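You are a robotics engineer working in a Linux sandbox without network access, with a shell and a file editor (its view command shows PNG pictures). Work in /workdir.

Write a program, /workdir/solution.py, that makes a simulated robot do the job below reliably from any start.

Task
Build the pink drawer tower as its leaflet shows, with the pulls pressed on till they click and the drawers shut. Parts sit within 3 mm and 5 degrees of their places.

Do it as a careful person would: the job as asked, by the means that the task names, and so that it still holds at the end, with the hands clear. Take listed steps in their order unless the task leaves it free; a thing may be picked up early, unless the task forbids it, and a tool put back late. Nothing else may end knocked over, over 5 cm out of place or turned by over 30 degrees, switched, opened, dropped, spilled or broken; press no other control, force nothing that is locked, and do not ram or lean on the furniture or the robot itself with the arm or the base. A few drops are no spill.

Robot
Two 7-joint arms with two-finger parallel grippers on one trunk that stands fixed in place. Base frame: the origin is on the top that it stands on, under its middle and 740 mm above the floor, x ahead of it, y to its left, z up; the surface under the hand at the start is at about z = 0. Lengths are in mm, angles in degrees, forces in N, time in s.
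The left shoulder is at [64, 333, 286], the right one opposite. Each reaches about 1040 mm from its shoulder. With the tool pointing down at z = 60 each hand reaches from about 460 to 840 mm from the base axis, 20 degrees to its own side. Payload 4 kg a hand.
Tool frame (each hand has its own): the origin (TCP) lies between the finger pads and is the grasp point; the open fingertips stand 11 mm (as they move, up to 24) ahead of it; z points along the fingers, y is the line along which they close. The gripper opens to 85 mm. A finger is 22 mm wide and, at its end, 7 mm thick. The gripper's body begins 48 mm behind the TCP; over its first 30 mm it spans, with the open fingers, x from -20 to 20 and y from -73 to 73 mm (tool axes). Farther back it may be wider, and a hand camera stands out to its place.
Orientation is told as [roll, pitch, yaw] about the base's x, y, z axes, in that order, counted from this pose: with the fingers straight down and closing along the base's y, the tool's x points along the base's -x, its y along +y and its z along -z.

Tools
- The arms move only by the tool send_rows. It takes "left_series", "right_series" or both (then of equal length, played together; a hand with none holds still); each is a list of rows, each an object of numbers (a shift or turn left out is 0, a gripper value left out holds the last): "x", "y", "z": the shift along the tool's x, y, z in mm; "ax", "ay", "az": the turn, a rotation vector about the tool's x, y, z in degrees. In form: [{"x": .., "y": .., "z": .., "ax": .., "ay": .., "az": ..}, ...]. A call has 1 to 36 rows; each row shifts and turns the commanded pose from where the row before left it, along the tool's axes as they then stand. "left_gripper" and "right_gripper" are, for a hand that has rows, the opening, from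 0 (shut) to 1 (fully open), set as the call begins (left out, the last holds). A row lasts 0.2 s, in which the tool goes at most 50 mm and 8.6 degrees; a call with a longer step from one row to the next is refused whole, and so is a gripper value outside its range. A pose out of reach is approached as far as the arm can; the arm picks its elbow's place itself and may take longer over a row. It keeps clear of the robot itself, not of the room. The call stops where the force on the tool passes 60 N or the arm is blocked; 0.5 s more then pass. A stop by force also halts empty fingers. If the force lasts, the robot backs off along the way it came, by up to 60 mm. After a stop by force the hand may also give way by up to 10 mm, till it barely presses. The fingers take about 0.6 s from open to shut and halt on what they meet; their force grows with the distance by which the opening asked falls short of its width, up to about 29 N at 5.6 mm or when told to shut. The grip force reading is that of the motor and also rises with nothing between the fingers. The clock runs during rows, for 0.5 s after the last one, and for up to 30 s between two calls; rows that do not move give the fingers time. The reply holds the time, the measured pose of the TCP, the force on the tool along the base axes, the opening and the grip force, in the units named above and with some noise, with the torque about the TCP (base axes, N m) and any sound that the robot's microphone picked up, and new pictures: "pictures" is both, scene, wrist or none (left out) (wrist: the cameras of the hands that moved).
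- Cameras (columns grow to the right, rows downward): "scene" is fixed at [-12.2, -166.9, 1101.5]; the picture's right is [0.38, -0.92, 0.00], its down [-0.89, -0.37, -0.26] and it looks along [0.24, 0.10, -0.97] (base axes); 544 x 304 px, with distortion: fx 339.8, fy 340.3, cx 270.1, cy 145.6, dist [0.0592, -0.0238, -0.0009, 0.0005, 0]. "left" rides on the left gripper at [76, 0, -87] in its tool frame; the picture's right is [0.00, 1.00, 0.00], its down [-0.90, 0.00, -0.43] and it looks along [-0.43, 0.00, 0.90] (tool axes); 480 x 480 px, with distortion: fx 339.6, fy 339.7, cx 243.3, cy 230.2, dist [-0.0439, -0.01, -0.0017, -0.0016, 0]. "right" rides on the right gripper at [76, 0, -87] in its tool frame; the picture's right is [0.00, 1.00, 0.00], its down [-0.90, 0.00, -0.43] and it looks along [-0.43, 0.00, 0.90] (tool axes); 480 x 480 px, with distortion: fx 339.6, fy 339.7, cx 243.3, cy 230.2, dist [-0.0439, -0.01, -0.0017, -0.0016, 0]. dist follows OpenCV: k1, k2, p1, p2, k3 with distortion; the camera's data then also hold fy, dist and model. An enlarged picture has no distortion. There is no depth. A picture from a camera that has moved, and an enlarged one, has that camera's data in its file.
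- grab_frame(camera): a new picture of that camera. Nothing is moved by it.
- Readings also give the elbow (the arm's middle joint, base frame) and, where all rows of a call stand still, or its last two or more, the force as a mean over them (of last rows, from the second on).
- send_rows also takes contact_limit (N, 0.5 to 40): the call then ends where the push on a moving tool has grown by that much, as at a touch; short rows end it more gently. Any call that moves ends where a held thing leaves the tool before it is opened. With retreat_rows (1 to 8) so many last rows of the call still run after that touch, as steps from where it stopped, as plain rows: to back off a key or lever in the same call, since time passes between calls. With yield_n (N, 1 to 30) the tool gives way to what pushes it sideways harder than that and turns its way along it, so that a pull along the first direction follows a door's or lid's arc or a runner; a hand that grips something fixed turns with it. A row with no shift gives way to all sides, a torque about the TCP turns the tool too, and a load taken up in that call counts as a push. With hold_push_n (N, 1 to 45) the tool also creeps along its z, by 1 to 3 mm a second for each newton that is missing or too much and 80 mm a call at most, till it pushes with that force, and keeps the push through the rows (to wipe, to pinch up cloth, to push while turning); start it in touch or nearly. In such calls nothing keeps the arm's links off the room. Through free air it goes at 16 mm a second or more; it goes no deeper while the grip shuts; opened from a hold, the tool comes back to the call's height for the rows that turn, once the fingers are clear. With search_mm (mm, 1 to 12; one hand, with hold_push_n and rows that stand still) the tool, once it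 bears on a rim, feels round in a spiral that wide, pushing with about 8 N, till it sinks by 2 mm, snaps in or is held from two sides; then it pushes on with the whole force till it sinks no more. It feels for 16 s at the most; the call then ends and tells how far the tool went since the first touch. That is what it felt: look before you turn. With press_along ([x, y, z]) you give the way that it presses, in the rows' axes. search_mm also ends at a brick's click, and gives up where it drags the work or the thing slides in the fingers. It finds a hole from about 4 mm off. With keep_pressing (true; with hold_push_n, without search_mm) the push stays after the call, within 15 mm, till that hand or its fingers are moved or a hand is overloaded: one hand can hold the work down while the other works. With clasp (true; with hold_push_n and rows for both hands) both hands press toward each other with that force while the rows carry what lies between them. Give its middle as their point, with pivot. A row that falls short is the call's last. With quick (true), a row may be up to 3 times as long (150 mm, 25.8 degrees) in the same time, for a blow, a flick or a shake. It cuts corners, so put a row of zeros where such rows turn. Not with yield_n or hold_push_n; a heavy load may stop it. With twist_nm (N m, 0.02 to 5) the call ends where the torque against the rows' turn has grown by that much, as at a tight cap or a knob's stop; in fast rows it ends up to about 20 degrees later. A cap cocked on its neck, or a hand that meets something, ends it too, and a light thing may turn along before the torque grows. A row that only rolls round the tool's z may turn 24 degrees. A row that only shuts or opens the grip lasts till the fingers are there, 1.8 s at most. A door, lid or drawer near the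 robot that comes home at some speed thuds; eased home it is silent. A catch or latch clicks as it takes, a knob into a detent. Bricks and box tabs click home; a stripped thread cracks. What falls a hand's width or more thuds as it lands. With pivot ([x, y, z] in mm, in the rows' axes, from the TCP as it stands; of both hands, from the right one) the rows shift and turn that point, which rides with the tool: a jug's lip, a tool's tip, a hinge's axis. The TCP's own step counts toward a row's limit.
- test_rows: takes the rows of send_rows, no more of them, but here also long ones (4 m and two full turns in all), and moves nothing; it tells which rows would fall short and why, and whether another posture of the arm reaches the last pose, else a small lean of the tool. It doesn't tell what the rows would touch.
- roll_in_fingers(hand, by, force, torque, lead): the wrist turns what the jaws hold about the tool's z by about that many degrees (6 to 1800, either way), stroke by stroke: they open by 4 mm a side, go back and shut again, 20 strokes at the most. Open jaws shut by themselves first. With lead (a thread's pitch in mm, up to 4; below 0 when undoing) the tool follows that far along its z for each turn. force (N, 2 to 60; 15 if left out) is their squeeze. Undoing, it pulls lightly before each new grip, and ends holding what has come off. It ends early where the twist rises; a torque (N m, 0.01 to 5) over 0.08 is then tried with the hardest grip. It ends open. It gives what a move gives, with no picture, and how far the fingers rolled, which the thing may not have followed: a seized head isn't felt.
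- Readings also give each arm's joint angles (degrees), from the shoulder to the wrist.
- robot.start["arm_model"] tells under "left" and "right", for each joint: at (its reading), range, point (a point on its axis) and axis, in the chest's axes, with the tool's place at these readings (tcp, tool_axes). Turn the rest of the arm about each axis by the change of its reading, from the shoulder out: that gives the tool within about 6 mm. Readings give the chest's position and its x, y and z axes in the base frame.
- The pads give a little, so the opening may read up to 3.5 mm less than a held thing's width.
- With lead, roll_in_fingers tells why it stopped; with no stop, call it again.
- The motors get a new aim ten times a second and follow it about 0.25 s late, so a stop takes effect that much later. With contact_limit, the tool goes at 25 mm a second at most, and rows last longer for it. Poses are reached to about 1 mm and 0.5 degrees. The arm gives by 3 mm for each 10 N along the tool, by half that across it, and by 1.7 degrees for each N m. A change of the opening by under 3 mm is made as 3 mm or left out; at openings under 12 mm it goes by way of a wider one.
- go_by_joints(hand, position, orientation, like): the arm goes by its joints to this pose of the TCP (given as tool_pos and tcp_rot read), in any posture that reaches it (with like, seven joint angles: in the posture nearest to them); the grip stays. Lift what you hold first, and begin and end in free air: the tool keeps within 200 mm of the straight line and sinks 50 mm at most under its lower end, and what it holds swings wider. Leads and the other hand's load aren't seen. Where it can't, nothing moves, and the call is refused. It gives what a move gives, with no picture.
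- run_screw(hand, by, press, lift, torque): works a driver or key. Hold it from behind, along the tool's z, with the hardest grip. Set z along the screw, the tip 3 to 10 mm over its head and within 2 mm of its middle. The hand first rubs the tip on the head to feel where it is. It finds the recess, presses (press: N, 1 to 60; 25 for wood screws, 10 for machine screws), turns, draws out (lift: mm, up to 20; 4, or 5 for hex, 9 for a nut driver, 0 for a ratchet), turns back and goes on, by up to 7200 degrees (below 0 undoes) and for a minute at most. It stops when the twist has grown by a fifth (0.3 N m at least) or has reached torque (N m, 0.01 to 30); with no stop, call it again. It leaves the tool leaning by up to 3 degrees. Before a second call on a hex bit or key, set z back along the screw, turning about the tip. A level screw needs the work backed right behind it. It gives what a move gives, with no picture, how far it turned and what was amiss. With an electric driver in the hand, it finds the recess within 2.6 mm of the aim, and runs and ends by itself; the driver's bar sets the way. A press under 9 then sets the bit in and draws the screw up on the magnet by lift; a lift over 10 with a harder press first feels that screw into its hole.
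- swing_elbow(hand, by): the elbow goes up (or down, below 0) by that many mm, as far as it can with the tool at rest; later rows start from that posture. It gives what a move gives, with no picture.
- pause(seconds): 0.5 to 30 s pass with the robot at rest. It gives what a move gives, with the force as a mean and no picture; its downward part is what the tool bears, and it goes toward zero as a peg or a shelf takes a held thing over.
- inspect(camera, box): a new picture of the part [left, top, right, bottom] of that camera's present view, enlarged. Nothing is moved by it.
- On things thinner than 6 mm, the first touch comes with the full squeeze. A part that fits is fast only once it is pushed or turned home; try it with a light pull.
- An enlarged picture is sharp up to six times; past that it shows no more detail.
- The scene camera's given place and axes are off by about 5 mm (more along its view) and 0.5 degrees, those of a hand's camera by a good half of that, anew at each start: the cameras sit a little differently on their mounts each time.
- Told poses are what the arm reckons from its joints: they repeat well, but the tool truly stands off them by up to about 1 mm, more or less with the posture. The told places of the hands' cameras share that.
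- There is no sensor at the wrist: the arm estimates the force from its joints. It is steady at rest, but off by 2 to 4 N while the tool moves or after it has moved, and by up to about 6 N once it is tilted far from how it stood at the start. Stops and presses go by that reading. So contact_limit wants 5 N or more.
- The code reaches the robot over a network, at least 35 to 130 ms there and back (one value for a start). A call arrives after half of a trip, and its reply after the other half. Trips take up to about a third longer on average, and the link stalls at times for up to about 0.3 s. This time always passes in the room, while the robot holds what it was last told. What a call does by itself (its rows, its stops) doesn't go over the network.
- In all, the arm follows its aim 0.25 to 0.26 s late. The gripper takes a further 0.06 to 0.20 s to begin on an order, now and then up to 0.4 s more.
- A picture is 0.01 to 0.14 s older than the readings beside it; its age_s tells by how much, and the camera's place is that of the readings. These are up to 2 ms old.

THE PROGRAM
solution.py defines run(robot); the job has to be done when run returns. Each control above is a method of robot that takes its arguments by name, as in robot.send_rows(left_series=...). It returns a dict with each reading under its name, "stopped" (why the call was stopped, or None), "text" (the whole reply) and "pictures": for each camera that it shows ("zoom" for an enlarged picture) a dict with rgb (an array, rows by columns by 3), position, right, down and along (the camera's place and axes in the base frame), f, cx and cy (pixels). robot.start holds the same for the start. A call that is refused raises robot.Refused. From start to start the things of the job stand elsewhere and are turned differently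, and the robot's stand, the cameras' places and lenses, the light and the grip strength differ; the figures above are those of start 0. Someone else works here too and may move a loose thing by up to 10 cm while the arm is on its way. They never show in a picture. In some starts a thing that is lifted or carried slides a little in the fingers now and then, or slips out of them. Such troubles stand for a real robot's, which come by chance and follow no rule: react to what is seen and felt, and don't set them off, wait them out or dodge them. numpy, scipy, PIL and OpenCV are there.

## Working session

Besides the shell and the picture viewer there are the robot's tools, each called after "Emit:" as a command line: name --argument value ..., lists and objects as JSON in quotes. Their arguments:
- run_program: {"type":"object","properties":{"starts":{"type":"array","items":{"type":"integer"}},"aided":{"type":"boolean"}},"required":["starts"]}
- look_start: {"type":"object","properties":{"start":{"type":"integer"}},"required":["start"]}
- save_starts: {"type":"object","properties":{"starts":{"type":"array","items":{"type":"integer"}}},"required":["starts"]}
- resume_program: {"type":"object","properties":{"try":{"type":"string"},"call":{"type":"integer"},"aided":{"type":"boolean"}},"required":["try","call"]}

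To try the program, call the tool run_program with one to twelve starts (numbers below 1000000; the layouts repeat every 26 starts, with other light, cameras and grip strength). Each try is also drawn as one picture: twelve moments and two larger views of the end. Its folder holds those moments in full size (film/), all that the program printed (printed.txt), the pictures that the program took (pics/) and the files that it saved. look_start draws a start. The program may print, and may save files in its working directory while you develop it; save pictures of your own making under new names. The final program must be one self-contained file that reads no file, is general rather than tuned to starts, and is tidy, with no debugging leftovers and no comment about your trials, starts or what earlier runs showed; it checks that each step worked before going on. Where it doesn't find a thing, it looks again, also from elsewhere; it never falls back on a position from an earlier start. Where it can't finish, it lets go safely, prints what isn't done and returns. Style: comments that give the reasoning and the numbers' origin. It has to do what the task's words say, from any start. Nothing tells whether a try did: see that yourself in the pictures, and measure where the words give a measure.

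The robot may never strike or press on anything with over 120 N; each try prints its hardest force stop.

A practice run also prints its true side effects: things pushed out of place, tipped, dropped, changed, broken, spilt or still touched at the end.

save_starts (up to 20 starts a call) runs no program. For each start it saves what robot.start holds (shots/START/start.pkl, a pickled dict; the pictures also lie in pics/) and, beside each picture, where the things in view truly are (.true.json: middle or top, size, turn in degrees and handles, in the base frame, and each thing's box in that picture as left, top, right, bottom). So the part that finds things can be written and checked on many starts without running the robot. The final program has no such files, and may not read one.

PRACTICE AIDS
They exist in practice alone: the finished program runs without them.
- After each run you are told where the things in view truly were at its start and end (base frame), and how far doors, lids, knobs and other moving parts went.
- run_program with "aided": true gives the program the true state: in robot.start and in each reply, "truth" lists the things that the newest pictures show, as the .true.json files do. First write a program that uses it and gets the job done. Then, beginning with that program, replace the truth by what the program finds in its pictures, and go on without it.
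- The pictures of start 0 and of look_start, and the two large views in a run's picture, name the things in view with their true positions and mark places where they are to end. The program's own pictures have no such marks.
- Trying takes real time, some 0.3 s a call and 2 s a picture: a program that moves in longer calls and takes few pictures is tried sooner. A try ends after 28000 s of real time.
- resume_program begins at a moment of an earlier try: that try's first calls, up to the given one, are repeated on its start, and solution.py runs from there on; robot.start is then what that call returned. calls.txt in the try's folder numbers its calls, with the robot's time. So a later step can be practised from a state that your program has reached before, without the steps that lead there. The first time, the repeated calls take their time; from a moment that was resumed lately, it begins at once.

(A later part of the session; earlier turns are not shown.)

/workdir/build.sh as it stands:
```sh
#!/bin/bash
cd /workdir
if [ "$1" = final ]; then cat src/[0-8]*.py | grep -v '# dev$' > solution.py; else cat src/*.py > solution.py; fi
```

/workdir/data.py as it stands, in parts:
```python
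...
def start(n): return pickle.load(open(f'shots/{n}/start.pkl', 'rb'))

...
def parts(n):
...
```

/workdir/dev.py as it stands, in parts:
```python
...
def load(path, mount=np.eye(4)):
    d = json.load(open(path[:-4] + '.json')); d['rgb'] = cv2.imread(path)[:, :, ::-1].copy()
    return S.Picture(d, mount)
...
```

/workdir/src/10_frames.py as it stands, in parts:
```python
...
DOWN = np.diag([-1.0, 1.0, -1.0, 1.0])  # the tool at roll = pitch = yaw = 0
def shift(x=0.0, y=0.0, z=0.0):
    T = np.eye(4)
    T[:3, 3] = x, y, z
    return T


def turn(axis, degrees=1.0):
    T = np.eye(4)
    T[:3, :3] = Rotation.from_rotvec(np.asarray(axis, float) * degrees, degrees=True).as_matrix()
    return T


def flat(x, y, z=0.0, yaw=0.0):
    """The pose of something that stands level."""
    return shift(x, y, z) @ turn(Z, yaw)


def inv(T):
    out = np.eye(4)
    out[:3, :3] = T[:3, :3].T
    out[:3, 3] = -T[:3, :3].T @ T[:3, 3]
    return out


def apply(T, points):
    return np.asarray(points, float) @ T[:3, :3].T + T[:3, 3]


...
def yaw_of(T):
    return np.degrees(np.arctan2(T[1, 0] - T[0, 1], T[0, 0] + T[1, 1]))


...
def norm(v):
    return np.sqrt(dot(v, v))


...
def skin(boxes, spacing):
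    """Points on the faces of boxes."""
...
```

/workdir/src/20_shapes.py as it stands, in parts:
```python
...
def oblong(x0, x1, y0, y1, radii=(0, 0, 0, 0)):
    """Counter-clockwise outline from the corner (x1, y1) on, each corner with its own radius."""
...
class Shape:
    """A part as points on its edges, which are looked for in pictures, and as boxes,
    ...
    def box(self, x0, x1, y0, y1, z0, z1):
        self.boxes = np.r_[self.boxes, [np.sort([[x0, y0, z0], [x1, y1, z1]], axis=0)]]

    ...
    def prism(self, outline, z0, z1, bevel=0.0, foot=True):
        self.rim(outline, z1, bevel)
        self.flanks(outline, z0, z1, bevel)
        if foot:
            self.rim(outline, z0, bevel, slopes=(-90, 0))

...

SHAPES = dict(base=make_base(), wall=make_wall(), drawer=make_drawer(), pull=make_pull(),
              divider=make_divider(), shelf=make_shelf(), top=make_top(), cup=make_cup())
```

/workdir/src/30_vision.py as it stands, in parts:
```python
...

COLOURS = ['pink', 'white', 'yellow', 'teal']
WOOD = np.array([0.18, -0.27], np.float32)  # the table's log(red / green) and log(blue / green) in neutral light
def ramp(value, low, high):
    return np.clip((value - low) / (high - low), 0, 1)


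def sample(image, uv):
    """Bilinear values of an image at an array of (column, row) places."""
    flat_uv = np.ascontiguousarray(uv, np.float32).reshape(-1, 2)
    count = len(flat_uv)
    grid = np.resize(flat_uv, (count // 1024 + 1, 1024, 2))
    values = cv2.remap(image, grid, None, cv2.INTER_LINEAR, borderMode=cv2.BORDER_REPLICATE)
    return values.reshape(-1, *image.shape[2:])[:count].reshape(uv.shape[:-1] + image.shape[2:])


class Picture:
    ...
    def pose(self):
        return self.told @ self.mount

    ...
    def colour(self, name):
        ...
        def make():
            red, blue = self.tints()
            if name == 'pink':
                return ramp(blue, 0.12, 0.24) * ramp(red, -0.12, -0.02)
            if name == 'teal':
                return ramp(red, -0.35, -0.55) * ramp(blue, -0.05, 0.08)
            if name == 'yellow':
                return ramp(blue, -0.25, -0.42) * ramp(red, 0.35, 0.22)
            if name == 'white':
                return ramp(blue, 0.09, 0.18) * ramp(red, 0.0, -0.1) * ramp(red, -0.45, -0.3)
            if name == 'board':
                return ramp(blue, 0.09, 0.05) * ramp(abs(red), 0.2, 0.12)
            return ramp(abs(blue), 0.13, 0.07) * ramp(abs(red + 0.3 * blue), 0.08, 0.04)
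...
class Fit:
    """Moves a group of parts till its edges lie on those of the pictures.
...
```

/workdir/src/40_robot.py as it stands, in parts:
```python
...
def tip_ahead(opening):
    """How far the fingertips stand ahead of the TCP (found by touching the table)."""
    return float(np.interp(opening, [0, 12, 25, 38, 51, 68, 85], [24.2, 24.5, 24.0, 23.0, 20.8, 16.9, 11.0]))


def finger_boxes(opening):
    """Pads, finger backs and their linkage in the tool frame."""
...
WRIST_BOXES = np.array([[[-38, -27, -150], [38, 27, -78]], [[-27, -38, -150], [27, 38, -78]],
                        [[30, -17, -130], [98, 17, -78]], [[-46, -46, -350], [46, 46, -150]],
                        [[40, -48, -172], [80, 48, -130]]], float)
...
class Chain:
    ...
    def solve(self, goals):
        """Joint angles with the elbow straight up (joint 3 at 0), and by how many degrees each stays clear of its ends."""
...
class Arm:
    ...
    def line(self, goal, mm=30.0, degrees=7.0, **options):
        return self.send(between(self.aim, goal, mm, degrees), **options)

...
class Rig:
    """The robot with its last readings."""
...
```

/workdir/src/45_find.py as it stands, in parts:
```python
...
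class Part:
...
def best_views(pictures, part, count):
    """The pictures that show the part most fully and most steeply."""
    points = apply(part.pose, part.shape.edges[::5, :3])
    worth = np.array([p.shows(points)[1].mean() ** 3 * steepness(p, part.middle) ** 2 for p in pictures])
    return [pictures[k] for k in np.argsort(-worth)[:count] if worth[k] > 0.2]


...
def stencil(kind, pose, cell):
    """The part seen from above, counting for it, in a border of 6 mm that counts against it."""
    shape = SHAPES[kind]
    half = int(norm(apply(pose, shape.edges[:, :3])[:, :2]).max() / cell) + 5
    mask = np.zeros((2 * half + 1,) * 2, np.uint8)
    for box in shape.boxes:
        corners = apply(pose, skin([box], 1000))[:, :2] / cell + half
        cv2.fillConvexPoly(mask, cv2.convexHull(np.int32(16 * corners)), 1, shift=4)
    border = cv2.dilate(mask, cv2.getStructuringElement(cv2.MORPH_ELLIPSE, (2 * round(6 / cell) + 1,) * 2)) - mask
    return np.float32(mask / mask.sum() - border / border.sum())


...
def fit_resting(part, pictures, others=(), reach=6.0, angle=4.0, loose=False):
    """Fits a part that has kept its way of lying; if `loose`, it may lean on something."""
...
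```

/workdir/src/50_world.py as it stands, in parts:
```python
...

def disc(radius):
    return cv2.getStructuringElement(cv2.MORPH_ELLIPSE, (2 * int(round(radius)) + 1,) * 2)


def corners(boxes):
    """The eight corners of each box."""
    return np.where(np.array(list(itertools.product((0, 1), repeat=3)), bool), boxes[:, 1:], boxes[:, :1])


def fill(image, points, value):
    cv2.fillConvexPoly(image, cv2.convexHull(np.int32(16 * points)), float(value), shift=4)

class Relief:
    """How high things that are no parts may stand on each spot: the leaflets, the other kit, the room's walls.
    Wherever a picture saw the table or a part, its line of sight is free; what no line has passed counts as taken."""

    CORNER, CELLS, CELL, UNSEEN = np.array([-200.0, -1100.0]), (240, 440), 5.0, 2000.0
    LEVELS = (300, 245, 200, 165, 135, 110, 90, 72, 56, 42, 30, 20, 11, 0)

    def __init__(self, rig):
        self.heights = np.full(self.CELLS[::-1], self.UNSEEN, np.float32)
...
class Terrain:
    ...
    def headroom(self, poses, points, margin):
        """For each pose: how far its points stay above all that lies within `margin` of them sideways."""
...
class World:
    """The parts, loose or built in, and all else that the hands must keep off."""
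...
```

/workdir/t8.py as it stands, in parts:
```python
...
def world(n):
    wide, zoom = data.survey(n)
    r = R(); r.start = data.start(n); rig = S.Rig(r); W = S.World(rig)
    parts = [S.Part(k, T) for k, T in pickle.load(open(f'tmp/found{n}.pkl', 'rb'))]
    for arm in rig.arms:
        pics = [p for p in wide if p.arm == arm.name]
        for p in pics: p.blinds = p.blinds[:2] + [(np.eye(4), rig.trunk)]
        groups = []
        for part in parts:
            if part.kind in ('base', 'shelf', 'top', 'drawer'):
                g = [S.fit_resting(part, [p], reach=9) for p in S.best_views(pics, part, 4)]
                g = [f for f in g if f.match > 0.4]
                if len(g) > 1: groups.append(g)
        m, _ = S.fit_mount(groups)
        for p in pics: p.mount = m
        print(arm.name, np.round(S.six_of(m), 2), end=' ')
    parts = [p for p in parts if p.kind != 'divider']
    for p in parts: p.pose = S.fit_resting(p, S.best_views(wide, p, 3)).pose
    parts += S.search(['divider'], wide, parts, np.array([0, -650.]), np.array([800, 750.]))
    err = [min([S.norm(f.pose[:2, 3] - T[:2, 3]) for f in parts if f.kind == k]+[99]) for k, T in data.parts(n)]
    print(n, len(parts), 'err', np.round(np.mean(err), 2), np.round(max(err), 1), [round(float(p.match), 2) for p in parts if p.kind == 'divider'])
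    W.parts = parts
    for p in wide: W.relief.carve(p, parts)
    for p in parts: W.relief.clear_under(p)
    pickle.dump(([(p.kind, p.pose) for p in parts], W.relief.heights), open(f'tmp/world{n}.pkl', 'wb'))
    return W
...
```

View /workdir/tmp/m.png

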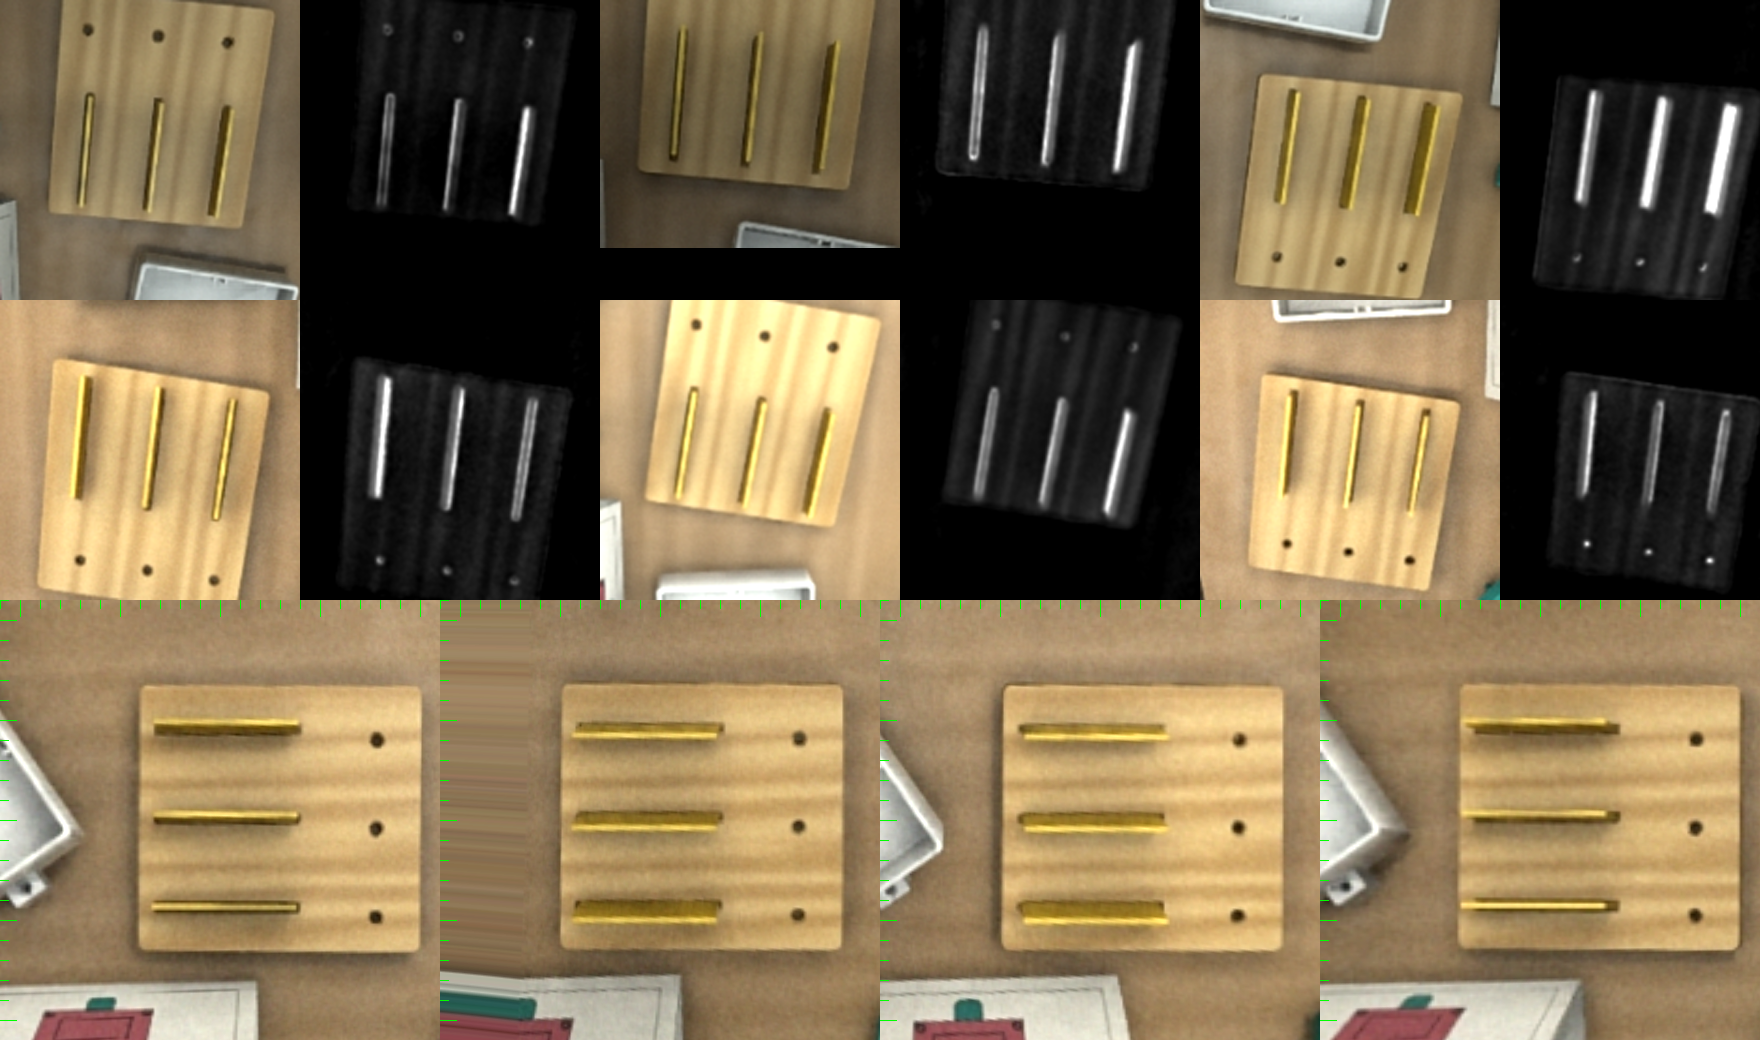

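```bash
cd /workdir && python3 - <<'EOF'
s=open('src/30_vision.py').read()
s=s.replace("return ramp(blue, -0.25, -0.42) * ramp(red, 0.35, 0.22)","return cv2.dilate(ramp(blue, -0.17, -0.32) * ramp(red, 0.35, 0.22), disc(1))  # glare pales a divider's narrow top")
s=s.replace("COLOURS = ['pink', 'white', 'yellow', 'teal']","COLOURS = ['pink', 'white', 'yellow', 'teal', 'board']")
s=s.replace('''def sample(image''','''def disc(radius):
    return cv2.getStructuringElement(cv2.MORPH_ELLIPSE, (2 * int(round(radius)) + 1,) * 2)


def fill(image, points, value):
    cv2.fillConvexPoly(image, cv2.convexHull(np.int32(16 * points)), float(value), shift=4)


def sample(image''',1)
open('src/30_vision.py','w').write(s)
s=open('src/50_world.py').read()
a=s.index('def disc('); b=s.index('class Relief')
s=s[:a]+s[b:]
open('src/50_world.py','w').write(s)
s=open('src/10_frames.py').read()
s+='''

def corners(boxes):
    """The eight corners of each box."""
    return np.where(np.array(list(itertools.product((0, 1), repeat=3)), bool), boxes[:, 1:], boxes[:, :1])
'''
open('src/10_frames.py','w').write(s)
s=open('src/20_shapes.py').read()
s=s.replace('''SHAPES = dict(''','''def make_board():
    """The dividers' wooden board; the origin lies under the middle one of its three slots."""
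    s = Shape('board')
    s.prism(oblong(-40, 100, -66, 66, 4), 0, 10, 0.5)
    s.box(-40, 100, -66, 66, 0, 10)
    return s


SHAPES = dict(board=make_board(), ''')
open('src/20_shapes.py','w').write(s)
s=open('src/45_find.py').read()
s=s.replace('''    for box in shape.boxes:
        corners = apply(pose, skin([box], 1000))[:, :2] / cell + half
        cv2.fillConvexPoly(mask, cv2.convexHull(np.int32(16 * corners)), 1, shift=4)
    border = cv2.dilate(mask, cv2.getStructuringElement(cv2.MORPH_ELLIPSE, (2 * round(6 / cell) + 1,) * 2)) - mask
''','''    for box in apply(pose, corners(shape.boxes)):
        fill(mask, box[:, :2] / cell + half, 1)
    border = cv2.dilate(mask, disc(6 / cell)) - mask
''')
s+='''

def find_board(dividers, pictures):
    """The board has the table's colour, so it is looked for by its edges, round the dividers that stand in it."""
    middle = np.mean([d.pose[:3, 3] for d in dividers], axis=0)
    boards = [Part('board', flat(*middle[:2], 0, yaw_of(dividers[0].pose) + yaw)) for yaw in (0, 180)]
    fits = [fit_resting(board, best_views(pictures, board, 3), [d.solid for d in dividers]) for board in boards]
    return Part('board', max(fits, key=merit).pose)
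'''
open('src/45_find.py','w').write(s)
s=open('t8.py').read()
s=s.replace("    W.parts = parts\n","""    b = S.find_board([p for p in parts if p.kind == 'divider'], wide)
    f = S.Fit(b.members, b.pose, S.best_views(wide, b, 8), (5, 5, 5, .1, .1, 5), spans={2: (6, 1)}); print('   board', np.round(b.pose[:3, 3]), round(S.yaw_of(b.pose)), round(f.pose[2, 3], 1), round(f.match, 2))
    parts.append(b)
    W.parts = parts
""")
open('t8.py','w').write(s)
EOF
./build.sh; export OMP_NUM_THREADS=1 OPENBLAS_NUM_THREADS=1; (python3 t8.py 0 1 2 3 4 5 6 7 8 9 10 11 > tmp/a.txt &  python3 t8.py 12 13 14 16 17 18 19 21 22 23 24 25 > tmp/b.txt; wait); cat tmp/a.txt tmp/b.txt | sed 's/.*\] \([0-9]* [0-9]* err\)/\1/' | paste - -
```

```text
0 20 err 0.93 2.0 [0.76, 0.76, 0.62]	   board [ 447. -327.    1.] -95 0.2 0.54
1 20 err 1.08 2.0 [0.72, 0.71, 0.56]	   board [ 438. -312.    3.] -88 2.5 0.5
2 20 err 1.93 2.8 [0.69, 0.66, 0.37]	   board [ 455. -321.    1.] -90 1.3 0.52
3 20 err 0.86 1.7 [0.74, 0.72, 0.69]	   board [ 417. -322.    1.] -87 1.0 0.55
4 20 err 0.84 1.9 [0.78, 0.77, 0.6]	   board [ 454. -320.    1.] -90 1.0 0.55
5 20 err 1.42 2.2 [0.76, 0.74, 0.68]	   board [ 437. -310.    1.] -83 1.8 0.56
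6 20 err 1.1 1.8 [0.71, 0.65, 0.54]	   board [ 450. -308.    1.] -83 0.6 0.54
7 20 err 1.6 3.3 [0.75, 0.72, 0.58]	   board [ 455. -321.    1.] -90 1.1 0.57
8 19 err 7.08 99 [0.76, 0.72, 0.62]	   board [ 454. -320.    1.] -90 0.9 0.54
9 20 err 1.36 2.6 [0.76, 0.74, 0.62]	   board [ 454. -315.    1.] -102 2.0 0.49
10 20 err 2.03 3.4 [0.73, 0.69, 0.42]	   board [ 452. -325.   -2.] -90 -0.6 0.53
11 20 err 1.3 2.0 [0.71, 0.69, 0.51]	   board [ 456. -296.    1.] -95 1.9 0.55
12 20 err 1.85 4.2 [0.73, 0.72, 0.62]	   board [ 435. -323.    1.] -84 1.1 0.5
13 20 err 1.8 3.4 [0.7, 0.67, 0.39]	   board [ 444. -309.    1.] -87 0.7 0.56
14 20 err 1.21 1.9 [0.74, 0.7, 0.59]	   board [ 454. -320.    3.] -90 4.6 0.52
16 20 err 1.18 2.3 [0.74, 0.73, 0.56]	   board [ 445. -329.    1.] -88 0.6 0.53
17 20 err 1.14 2.0 [0.74, 0.67, 0.63]	   board [ 407. -321.    2.] -91 2.4 0.57
18 20 err 1.31 2.2 [0.76, 0.68, 0.55]	   board [459.  -3.   1.] -99 0.7 0.5
19 20 err 0.92 2.0 [0.74, 0.66, 0.56]	   board [ 463. -313.    1.] -91 1.0 0.53
21 20 err 1.48 2.2 [0.76, 0.71, 0.64]	   board [ 456. -320.    2.] -90 1.7 0.54
22 20 err 1.44 2.5 [0.72, 0.68, 0.49]	   board [ 455. -321.    1.] -90 1.2 0.52
23 20 err 1.45 2.7 [0.65, 0.4, 0.35]	   board [ 468. -335.    3.] -87 2.4 0.49
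24 20 err 1.21 2.8 [0.77, 0.73, 0.63]	   board [ 455. -320.    2.] -90 1.3 0.52
25 20 err 1.58 3.4 [0.75, 0.54, 0.4]	   board [448.  -7.   1.] -83 4.7 0.53
```

```bash
cd /workdir && sed -i 's/s.prism(oblong(-40, 100, -66, 66, 4), 0, 10, 0.5)/s.prism(oblong(-40, 100, -66, 66, 4), 0, 12, 0.5)/; s/s.box(-40, 100, -66, 66, 0, 10)/s.box(-40, 100, -66, 66, 0, 12)/' src/20_shapes.py
cat > src/55_grips.py <<'EOF'


# ------------------------------------------------------------------ choosing a grip

# Where a part can be pinched: a frame whose y is the closing line, the half sizes of what lies between the pads,
# and a bonus for holding it near its middle.
PINCHES = dict(
    base=[(flat(0, 54.5, 13), (11, 1.5, 5), 0)],
    wall=[(flat(0, 0, 17.5, 90), (19, 6, 17.5), 0)],
    drawer=[(flat(0, -52.6, 22), (11, 1.4, 8), 0), (flat(0, 52.6, 22), (11, 1.4, 8), -0.1), (flat(0, 0, 18, 90), (19, 38, 12), 0)]
    + [(flat(k * 36.6, y, 22, 90), (11, 1.4, 8), -0.2) for k in (-1, 1) for y in (-18, 18)],
    divider=[(flat(0, 0, 17), (15, 1.5, 8), 0)],
    shelf=[(flat(k * 37.75, 0, 3.5, 90), (15, 13.25, 3.5), 0) for k in (-1, 1)]
    + [(flat(0, -46.25, 3.5), (11, 9.75, 3.5), -0.2), (flat(0, 44.25, 3.5), (11, 11.75, 3.5), -0.3)],
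    top=[(flat(0, 22, 11), (11, 34, 5), 0), (flat(0, -50, 11), (15, 6, 5), -0.3)],
    pull=[(flat(0, -1, 5.25, 90), (6.5, 13, 5.25), 0), (flat(0, -5, 5.25), (5, 10.5, 5.25), -0.2)],
    cup=[(flat(0, 0, 36, yaw), (2, 20, 12), 0) for yaw in range(0, 180, 30)])


def opening_for(width):
    """5 mm of air on either side; under 12 mm the fingers would first swing wider."""
    return float(np.clip(width + 10, 14, 85))


@functools.cache
def finger_points(opening):
    boxes = finger_boxes(opening)
    slim = boxes[:, 1, 2] > tip_ahead(opening) - 20
    return np.vstack([skin(boxes[slim], 4), skin(boxes[~slim], 9)])


WRIST_POINTS = skin(WRIST_BOXES, 16)


@functools.cache
def grips_of(kind):
    """Tool poses in the part's frame, each with the width gripped and its worth, which grows with the pads' area.
    The pads lie flat whichever way the tool leans about the closing line."""
    poses, widths, worths = [], [], []
    for frame, (half_x, half_y, half_z), bonus in PINCHES[kind]:
        face = np.stack(np.meshgrid(np.linspace(-half_x, half_x, 21), [0], np.linspace(-half_z, half_z, 21)), -1).reshape(-1, 3)
        full = min(1, 11 / half_x) * min(1, 9 / half_z)
        offsets = dict(pull=np.arange(-12, 13, 2), cup=[0]).get(kind, [0, 11 - half_x, half_x - 11] if half_x > 11 else [0])
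        for lean, side, offset in itertools.product(np.arange(0, 360, 7.5), (0, 180), offsets):
            tool = turn(Y, lean) @ DOWN @ turn(Z, side) @ shift(offset)
            local = apply(inv(tool), face)
            depths = local[abs(local[:, 0]) <= 11, 2]
            for tip in np.arange(min(depths.max(), depths.min() + 20), depths.min() + 3.5, -max(0.8, half_z / 8)):
                share = np.sum(depths <= tip) / len(face) / full
                if share > 0.22:
                    poses.append(frame @ tool @ shift(z=tip - tip_ahead(2 * half_y)))
                    widths.append(2 * half_y)
                    worths.append(bonus + np.log(min(share, 1)) - 0.01 * abs(offset))
    return np.array(poses), np.array(widths), np.array(worths)


def lean_of(tools):
    return np.degrees(np.arccos(np.clip(-tools[..., 2, 2], -1, 1)))


class Berth:
    """A part at some pose, and how well a hand can come to it there from above."""

    def __init__(self, world, part, pose):
        self.pose, boxes = pose, part.shape.boxes
        self.around = world.terrain(pose[:3, 3], 330, 1.0, skip=[part])
        self.whole = world.terrain(pose[:3, 3], 150, 1.0, skip=[part], extra=[(pose, boxes)])

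    def cost(self, grips, widths):
        """Infinite where the hand would come within 1.5 mm of something; less room than 4, 10 or 25 mm costs a little."""
        tools = self.pose @ grips
        cost = np.where(lean_of(tools) < 61, (lean_of(tools) / 35) ** 2, np.inf)
        for width in np.unique(widths):
            shut, apart = finger_points(width), finger_points(opening_for(width))
            tips = shut[shut[:, 2] > shut[:, 2].max() - 1]
            for terrain, points, margin, air, fine in (
                    (self.around, tips, 1.5, 0.8, np.inf), (self.whole, apart, 1.5, 0.8, np.inf), (self.around, shut, 1.5, 0.8, np.inf),
                    (self.around, WRIST_POINTS, 8, 6, np.inf), (self.around, apart, 4, 0.8, 0.4), (self.around, apart, 10, 0.8, 0.15),
                    (self.around, WRIST_POINTS, 25, 20, 0.4)):
                open_ones = np.flatnonzero((widths == width) & np.isfinite(cost))
                for some in np.array_split(open_ones, len(open_ones) // 300 + 1):
                    cost[some] += np.where(terrain.headroom(tools[some], points, margin) < air, fine, 0)
        return cost


def reach_cost(arm, tools):
    """Infinite for poses out of the arm's reach, there or 50 mm higher; being near a joint's end costs a little."""
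    _, first, back = np.unique(np.round(tools.reshape(-1, 16) / ([0.01, 0.01, 0.01, 12] * 4)), axis=0, return_index=True, return_inverse=True)
    room = np.minimum(*(arm.chain.solve(shift(z=z) @ tools[first])[1] for z in (0, 50)))[back.ravel()]
    return np.where(room > 4, 0.8 * np.maximum(1 - room / 20, 0) ** 2, np.inf)


class Plan:
    """Which arm takes a part by which grip (the tool's pose on the part), and to which of the goals."""

    def __init__(self, arm, grip, width, goal, worth):
        self.arm, self.grip, self.width, self.goal, self.worth = arm, grip, width, goal, worth


def plan_grip(world, part, pose, goals, shunned=()):
    """The best way to take a part from `pose` to one of the poses `goals` in one grip, or None."""
    grips, widths, worths = grips_of(part.kind)
    fit = np.any([lean_of(goal @ grips) < 61 for goal in goals], axis=0)
    grips, widths, worths = grips[fit], widths[fit], worths[fit]
    worths = worths - Berth(world, part, pose).cost(grips, widths)
    fit = np.isfinite(worths)
    if not fit.any():
        return None
    grips, widths, worths = grips[fit], widths[fit], worths[fit]
    taking = {arm: reach_cost(arm, pose @ grips) for arm in world.rig.arms}
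    for old in shunned:
        taking[old.arm] += 1.5 * (np.einsum('nij,ij->n', grips[:, :3, :3], old.grip[:3, :3]) > 2.8) * (widths == old.width)
    best = None
    for k, goal in enumerate(goals):
        there = worths - Berth(world, part, goal).cost(grips, widths)
        for arm in world.rig.arms:
            fit = np.flatnonzero(there - taking[arm] > (best.worth if best else -np.inf))
            if len(fit):
                total = (there - taking[arm])[fit] - reach_cost(arm, goal @ grips[fit])
                if total.max() > (best.worth if best else -np.inf):
                    n = fit[total.argmax()]
                    best = Plan(arm, grips[n], widths[n], k, total.max())
    return best
EOF
./build.sh
cat > t10.py <<'EOF'
import data, numpy as np, solution as S, sys, time, pickle
class R: pass
def world(n):
    r = R(); r.start = data.start(n); rig = S.Rig(r); W = S.World(rig)
    parts, W.relief.heights = pickle.load(open(f'tmp/world{n}.pkl', 'rb'))
    W.parts = [S.Part(k, S.flat(*T[:2,3], dict(wall=8, divider=4).get(k, 0), S.yaw_of(T)) if k != 'pull' else T) for k, T in parts]
    return W
def steps():
    for level in range(3):
        z = 8 + 42 * level
        yield 'wall', S.shift(-45, 0, z)
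        yield 'wall', S.shift(45, 0, z)
        yield 'drawer', S.shift(0, -1, z)
        yield 'pull', S.shift(0, -61, z + 14)
        yield 'divider', S.shift(0, -1, z + 2)
        yield 'shelf' if level < 2 else 'top', S.shift(0, 0, z + 35)
    yield 'cup', S.shift(0, 22, 132)
if __name__ == '__main__':
  for n in map(int, sys.argv[1:]):
    W = world(n); base = [p for p in W.parts if p.kind == 'base'][0]; W.tower = [base]; out = []; t0 = time.time()
    for kind, place in steps():
        c = [p for p in W.loose if p.kind == kind]
        if not c: out.append(kind + ':none'); continue
        part = min(c, key=lambda p: S.norm(p.middle - S.apply(base.pose, [0, -70, 0])))
        goals = [base.pose @ place @ S.turn(S.Z, a) for a in dict(wall=(0, 180), divider=(0, 180), cup=range(0, 360, 60)).get(kind, [0])]
        p = S.plan_grip(W, part, part.pose, goals)
        if p is None: out.append(f'{kind}:FAIL{np.round(part.pose[:2,3]).astype(int).tolist()}')
        elif p.worth < -0.9: out.append(f'{kind}:{p.arm.name[0]}{p.worth:.1f}/{S.lean_of(part.pose @ p.grip):.0f}/{S.lean_of(goals[p.goal] @ p.grip):.0f}')
        part.pose = goals[0]; W.tower.append(part)
    print(n, f'{time.time()-t0:.0f}s', ' '.join(out), flush=True)
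EOF
export OMP_NUM_THREADS=1 OPENBLAS_NUM_THREADS=1; (python3 t10.py 0 1 2 3 4 5 6 7 8 9 10 11 > tmp/a.txt &  python3 t10.py 12 13 14 16 17 18 19 21 22 23 24 25 > tmp/b.txt; wait); cat tmp/a.txt tmp/b.txt
```

```text
0 16s pull:FAIL[594, -318] pull:r-2.7/8/23 pull:r-1.7/15/15 top:FAIL[471, -38]
1 9s pull:r-2.3/23/8 pull:FAIL[389, -421] pull:FAIL[618, -358] cup:l-1.4/23/23
2 9s pull:FAIL[445, -430] pull:FAIL[633, -330] pull:FAIL[597, -390]
3 10s pull:FAIL[341, -369] pull:FAIL[273, -418] pull:r-1.7/15/15 top:FAIL[448, -67]
4 9s pull:FAIL[269, -420] pull:r-2.3/15/15 pull:r-2.8/8/23 cup:l-1.7/15/15
5 11s pull:l-1.8/15/15 pull:FAIL[310, -416] pull:r-2.4/8/23 top:l-2.3/23/23 cup:l-2.1/23/23
6 8s pull:r-2.1/23/8 pull:FAIL[146, -332] pull:r-1.7/23/8 top:r-6.1/53/53 cup:l-1.9/15/15
7 9s pull:l-1.7/15/15 pull:r-2.8/8/23 pull:FAIL[601, -468]
8 11s pull:FAIL[189, -428] pull:r-3.3/0/30 drawer:none pull:r-2.8/7/38
9 9s pull:r-2.6/23/7 pull:l-2.3/15/15 pull:r-2.4/8/22
10 11s pull:FAIL[364, -333] pull:r-1.9/15/15 pull:r-2.1/15/15 top:r-1.7/23/23
11 9s pull:FAIL[570, -320] pull:r-1.8/15/15 pull:FAIL[604, -477]
12 12s pull:FAIL[337, -316] pull:r-2.8/8/23 pull:r-1.9/15/15
13 10s pull:l-1.7/15/15 pull:r-1.8/15/15 pull:FAIL[616, -333] top:l-2.2/23/23
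14 9s pull:r-1.9/23/8 pull:FAIL[339, -420] pull:r-2.7/0/30 top:FAIL[480, -52] cup:r-1.0/15/15
16 11s pull:FAIL[176, -401] pull:FAIL[629, -294] pull:r-1.7/15/15 top:l-1.1/15/15
17 9s pull:r-1.7/23/8 pull:FAIL[304, -427] pull:r-3.1/0/30 cup:r-3.0/38/38
18 11s wall:l-1.5/23/23 wall:l-1.4/23/23 pull:r-1.7/15/15 shelf:r-1.5/15/15 wall:l-1.0/15/15 pull:r-2.4/8/23 pull:r-1.9/15/15 top:l-4.3/38/38
19 12s pull:l-2.2/8/23 pull:FAIL[234, -418] pull:FAIL[569, -468]
21 9s pull:FAIL[344, -412] pull:FAIL[551, -363] pull:r-3.4/15/15
22 10s pull:FAIL[383, -371] pull:FAIL[521, -449] pull:FAIL[597, -436] top:l-2.8/30/30
23 11s pull:l-1.8/15/15 pull:l-2.7/15/15 pull:r-1.9/15/15
24 9s pull:FAIL[575, -318] pull:FAIL[530, -398] pull:r-2.1/15/15 top:l-1.6/15/15
25 10s pull:r-2.9/0/30 pull:r-1.9/8/23 wall:l-1.0/8/8 pull:r-1.7/15/15 top:l-6.1/45/45
```

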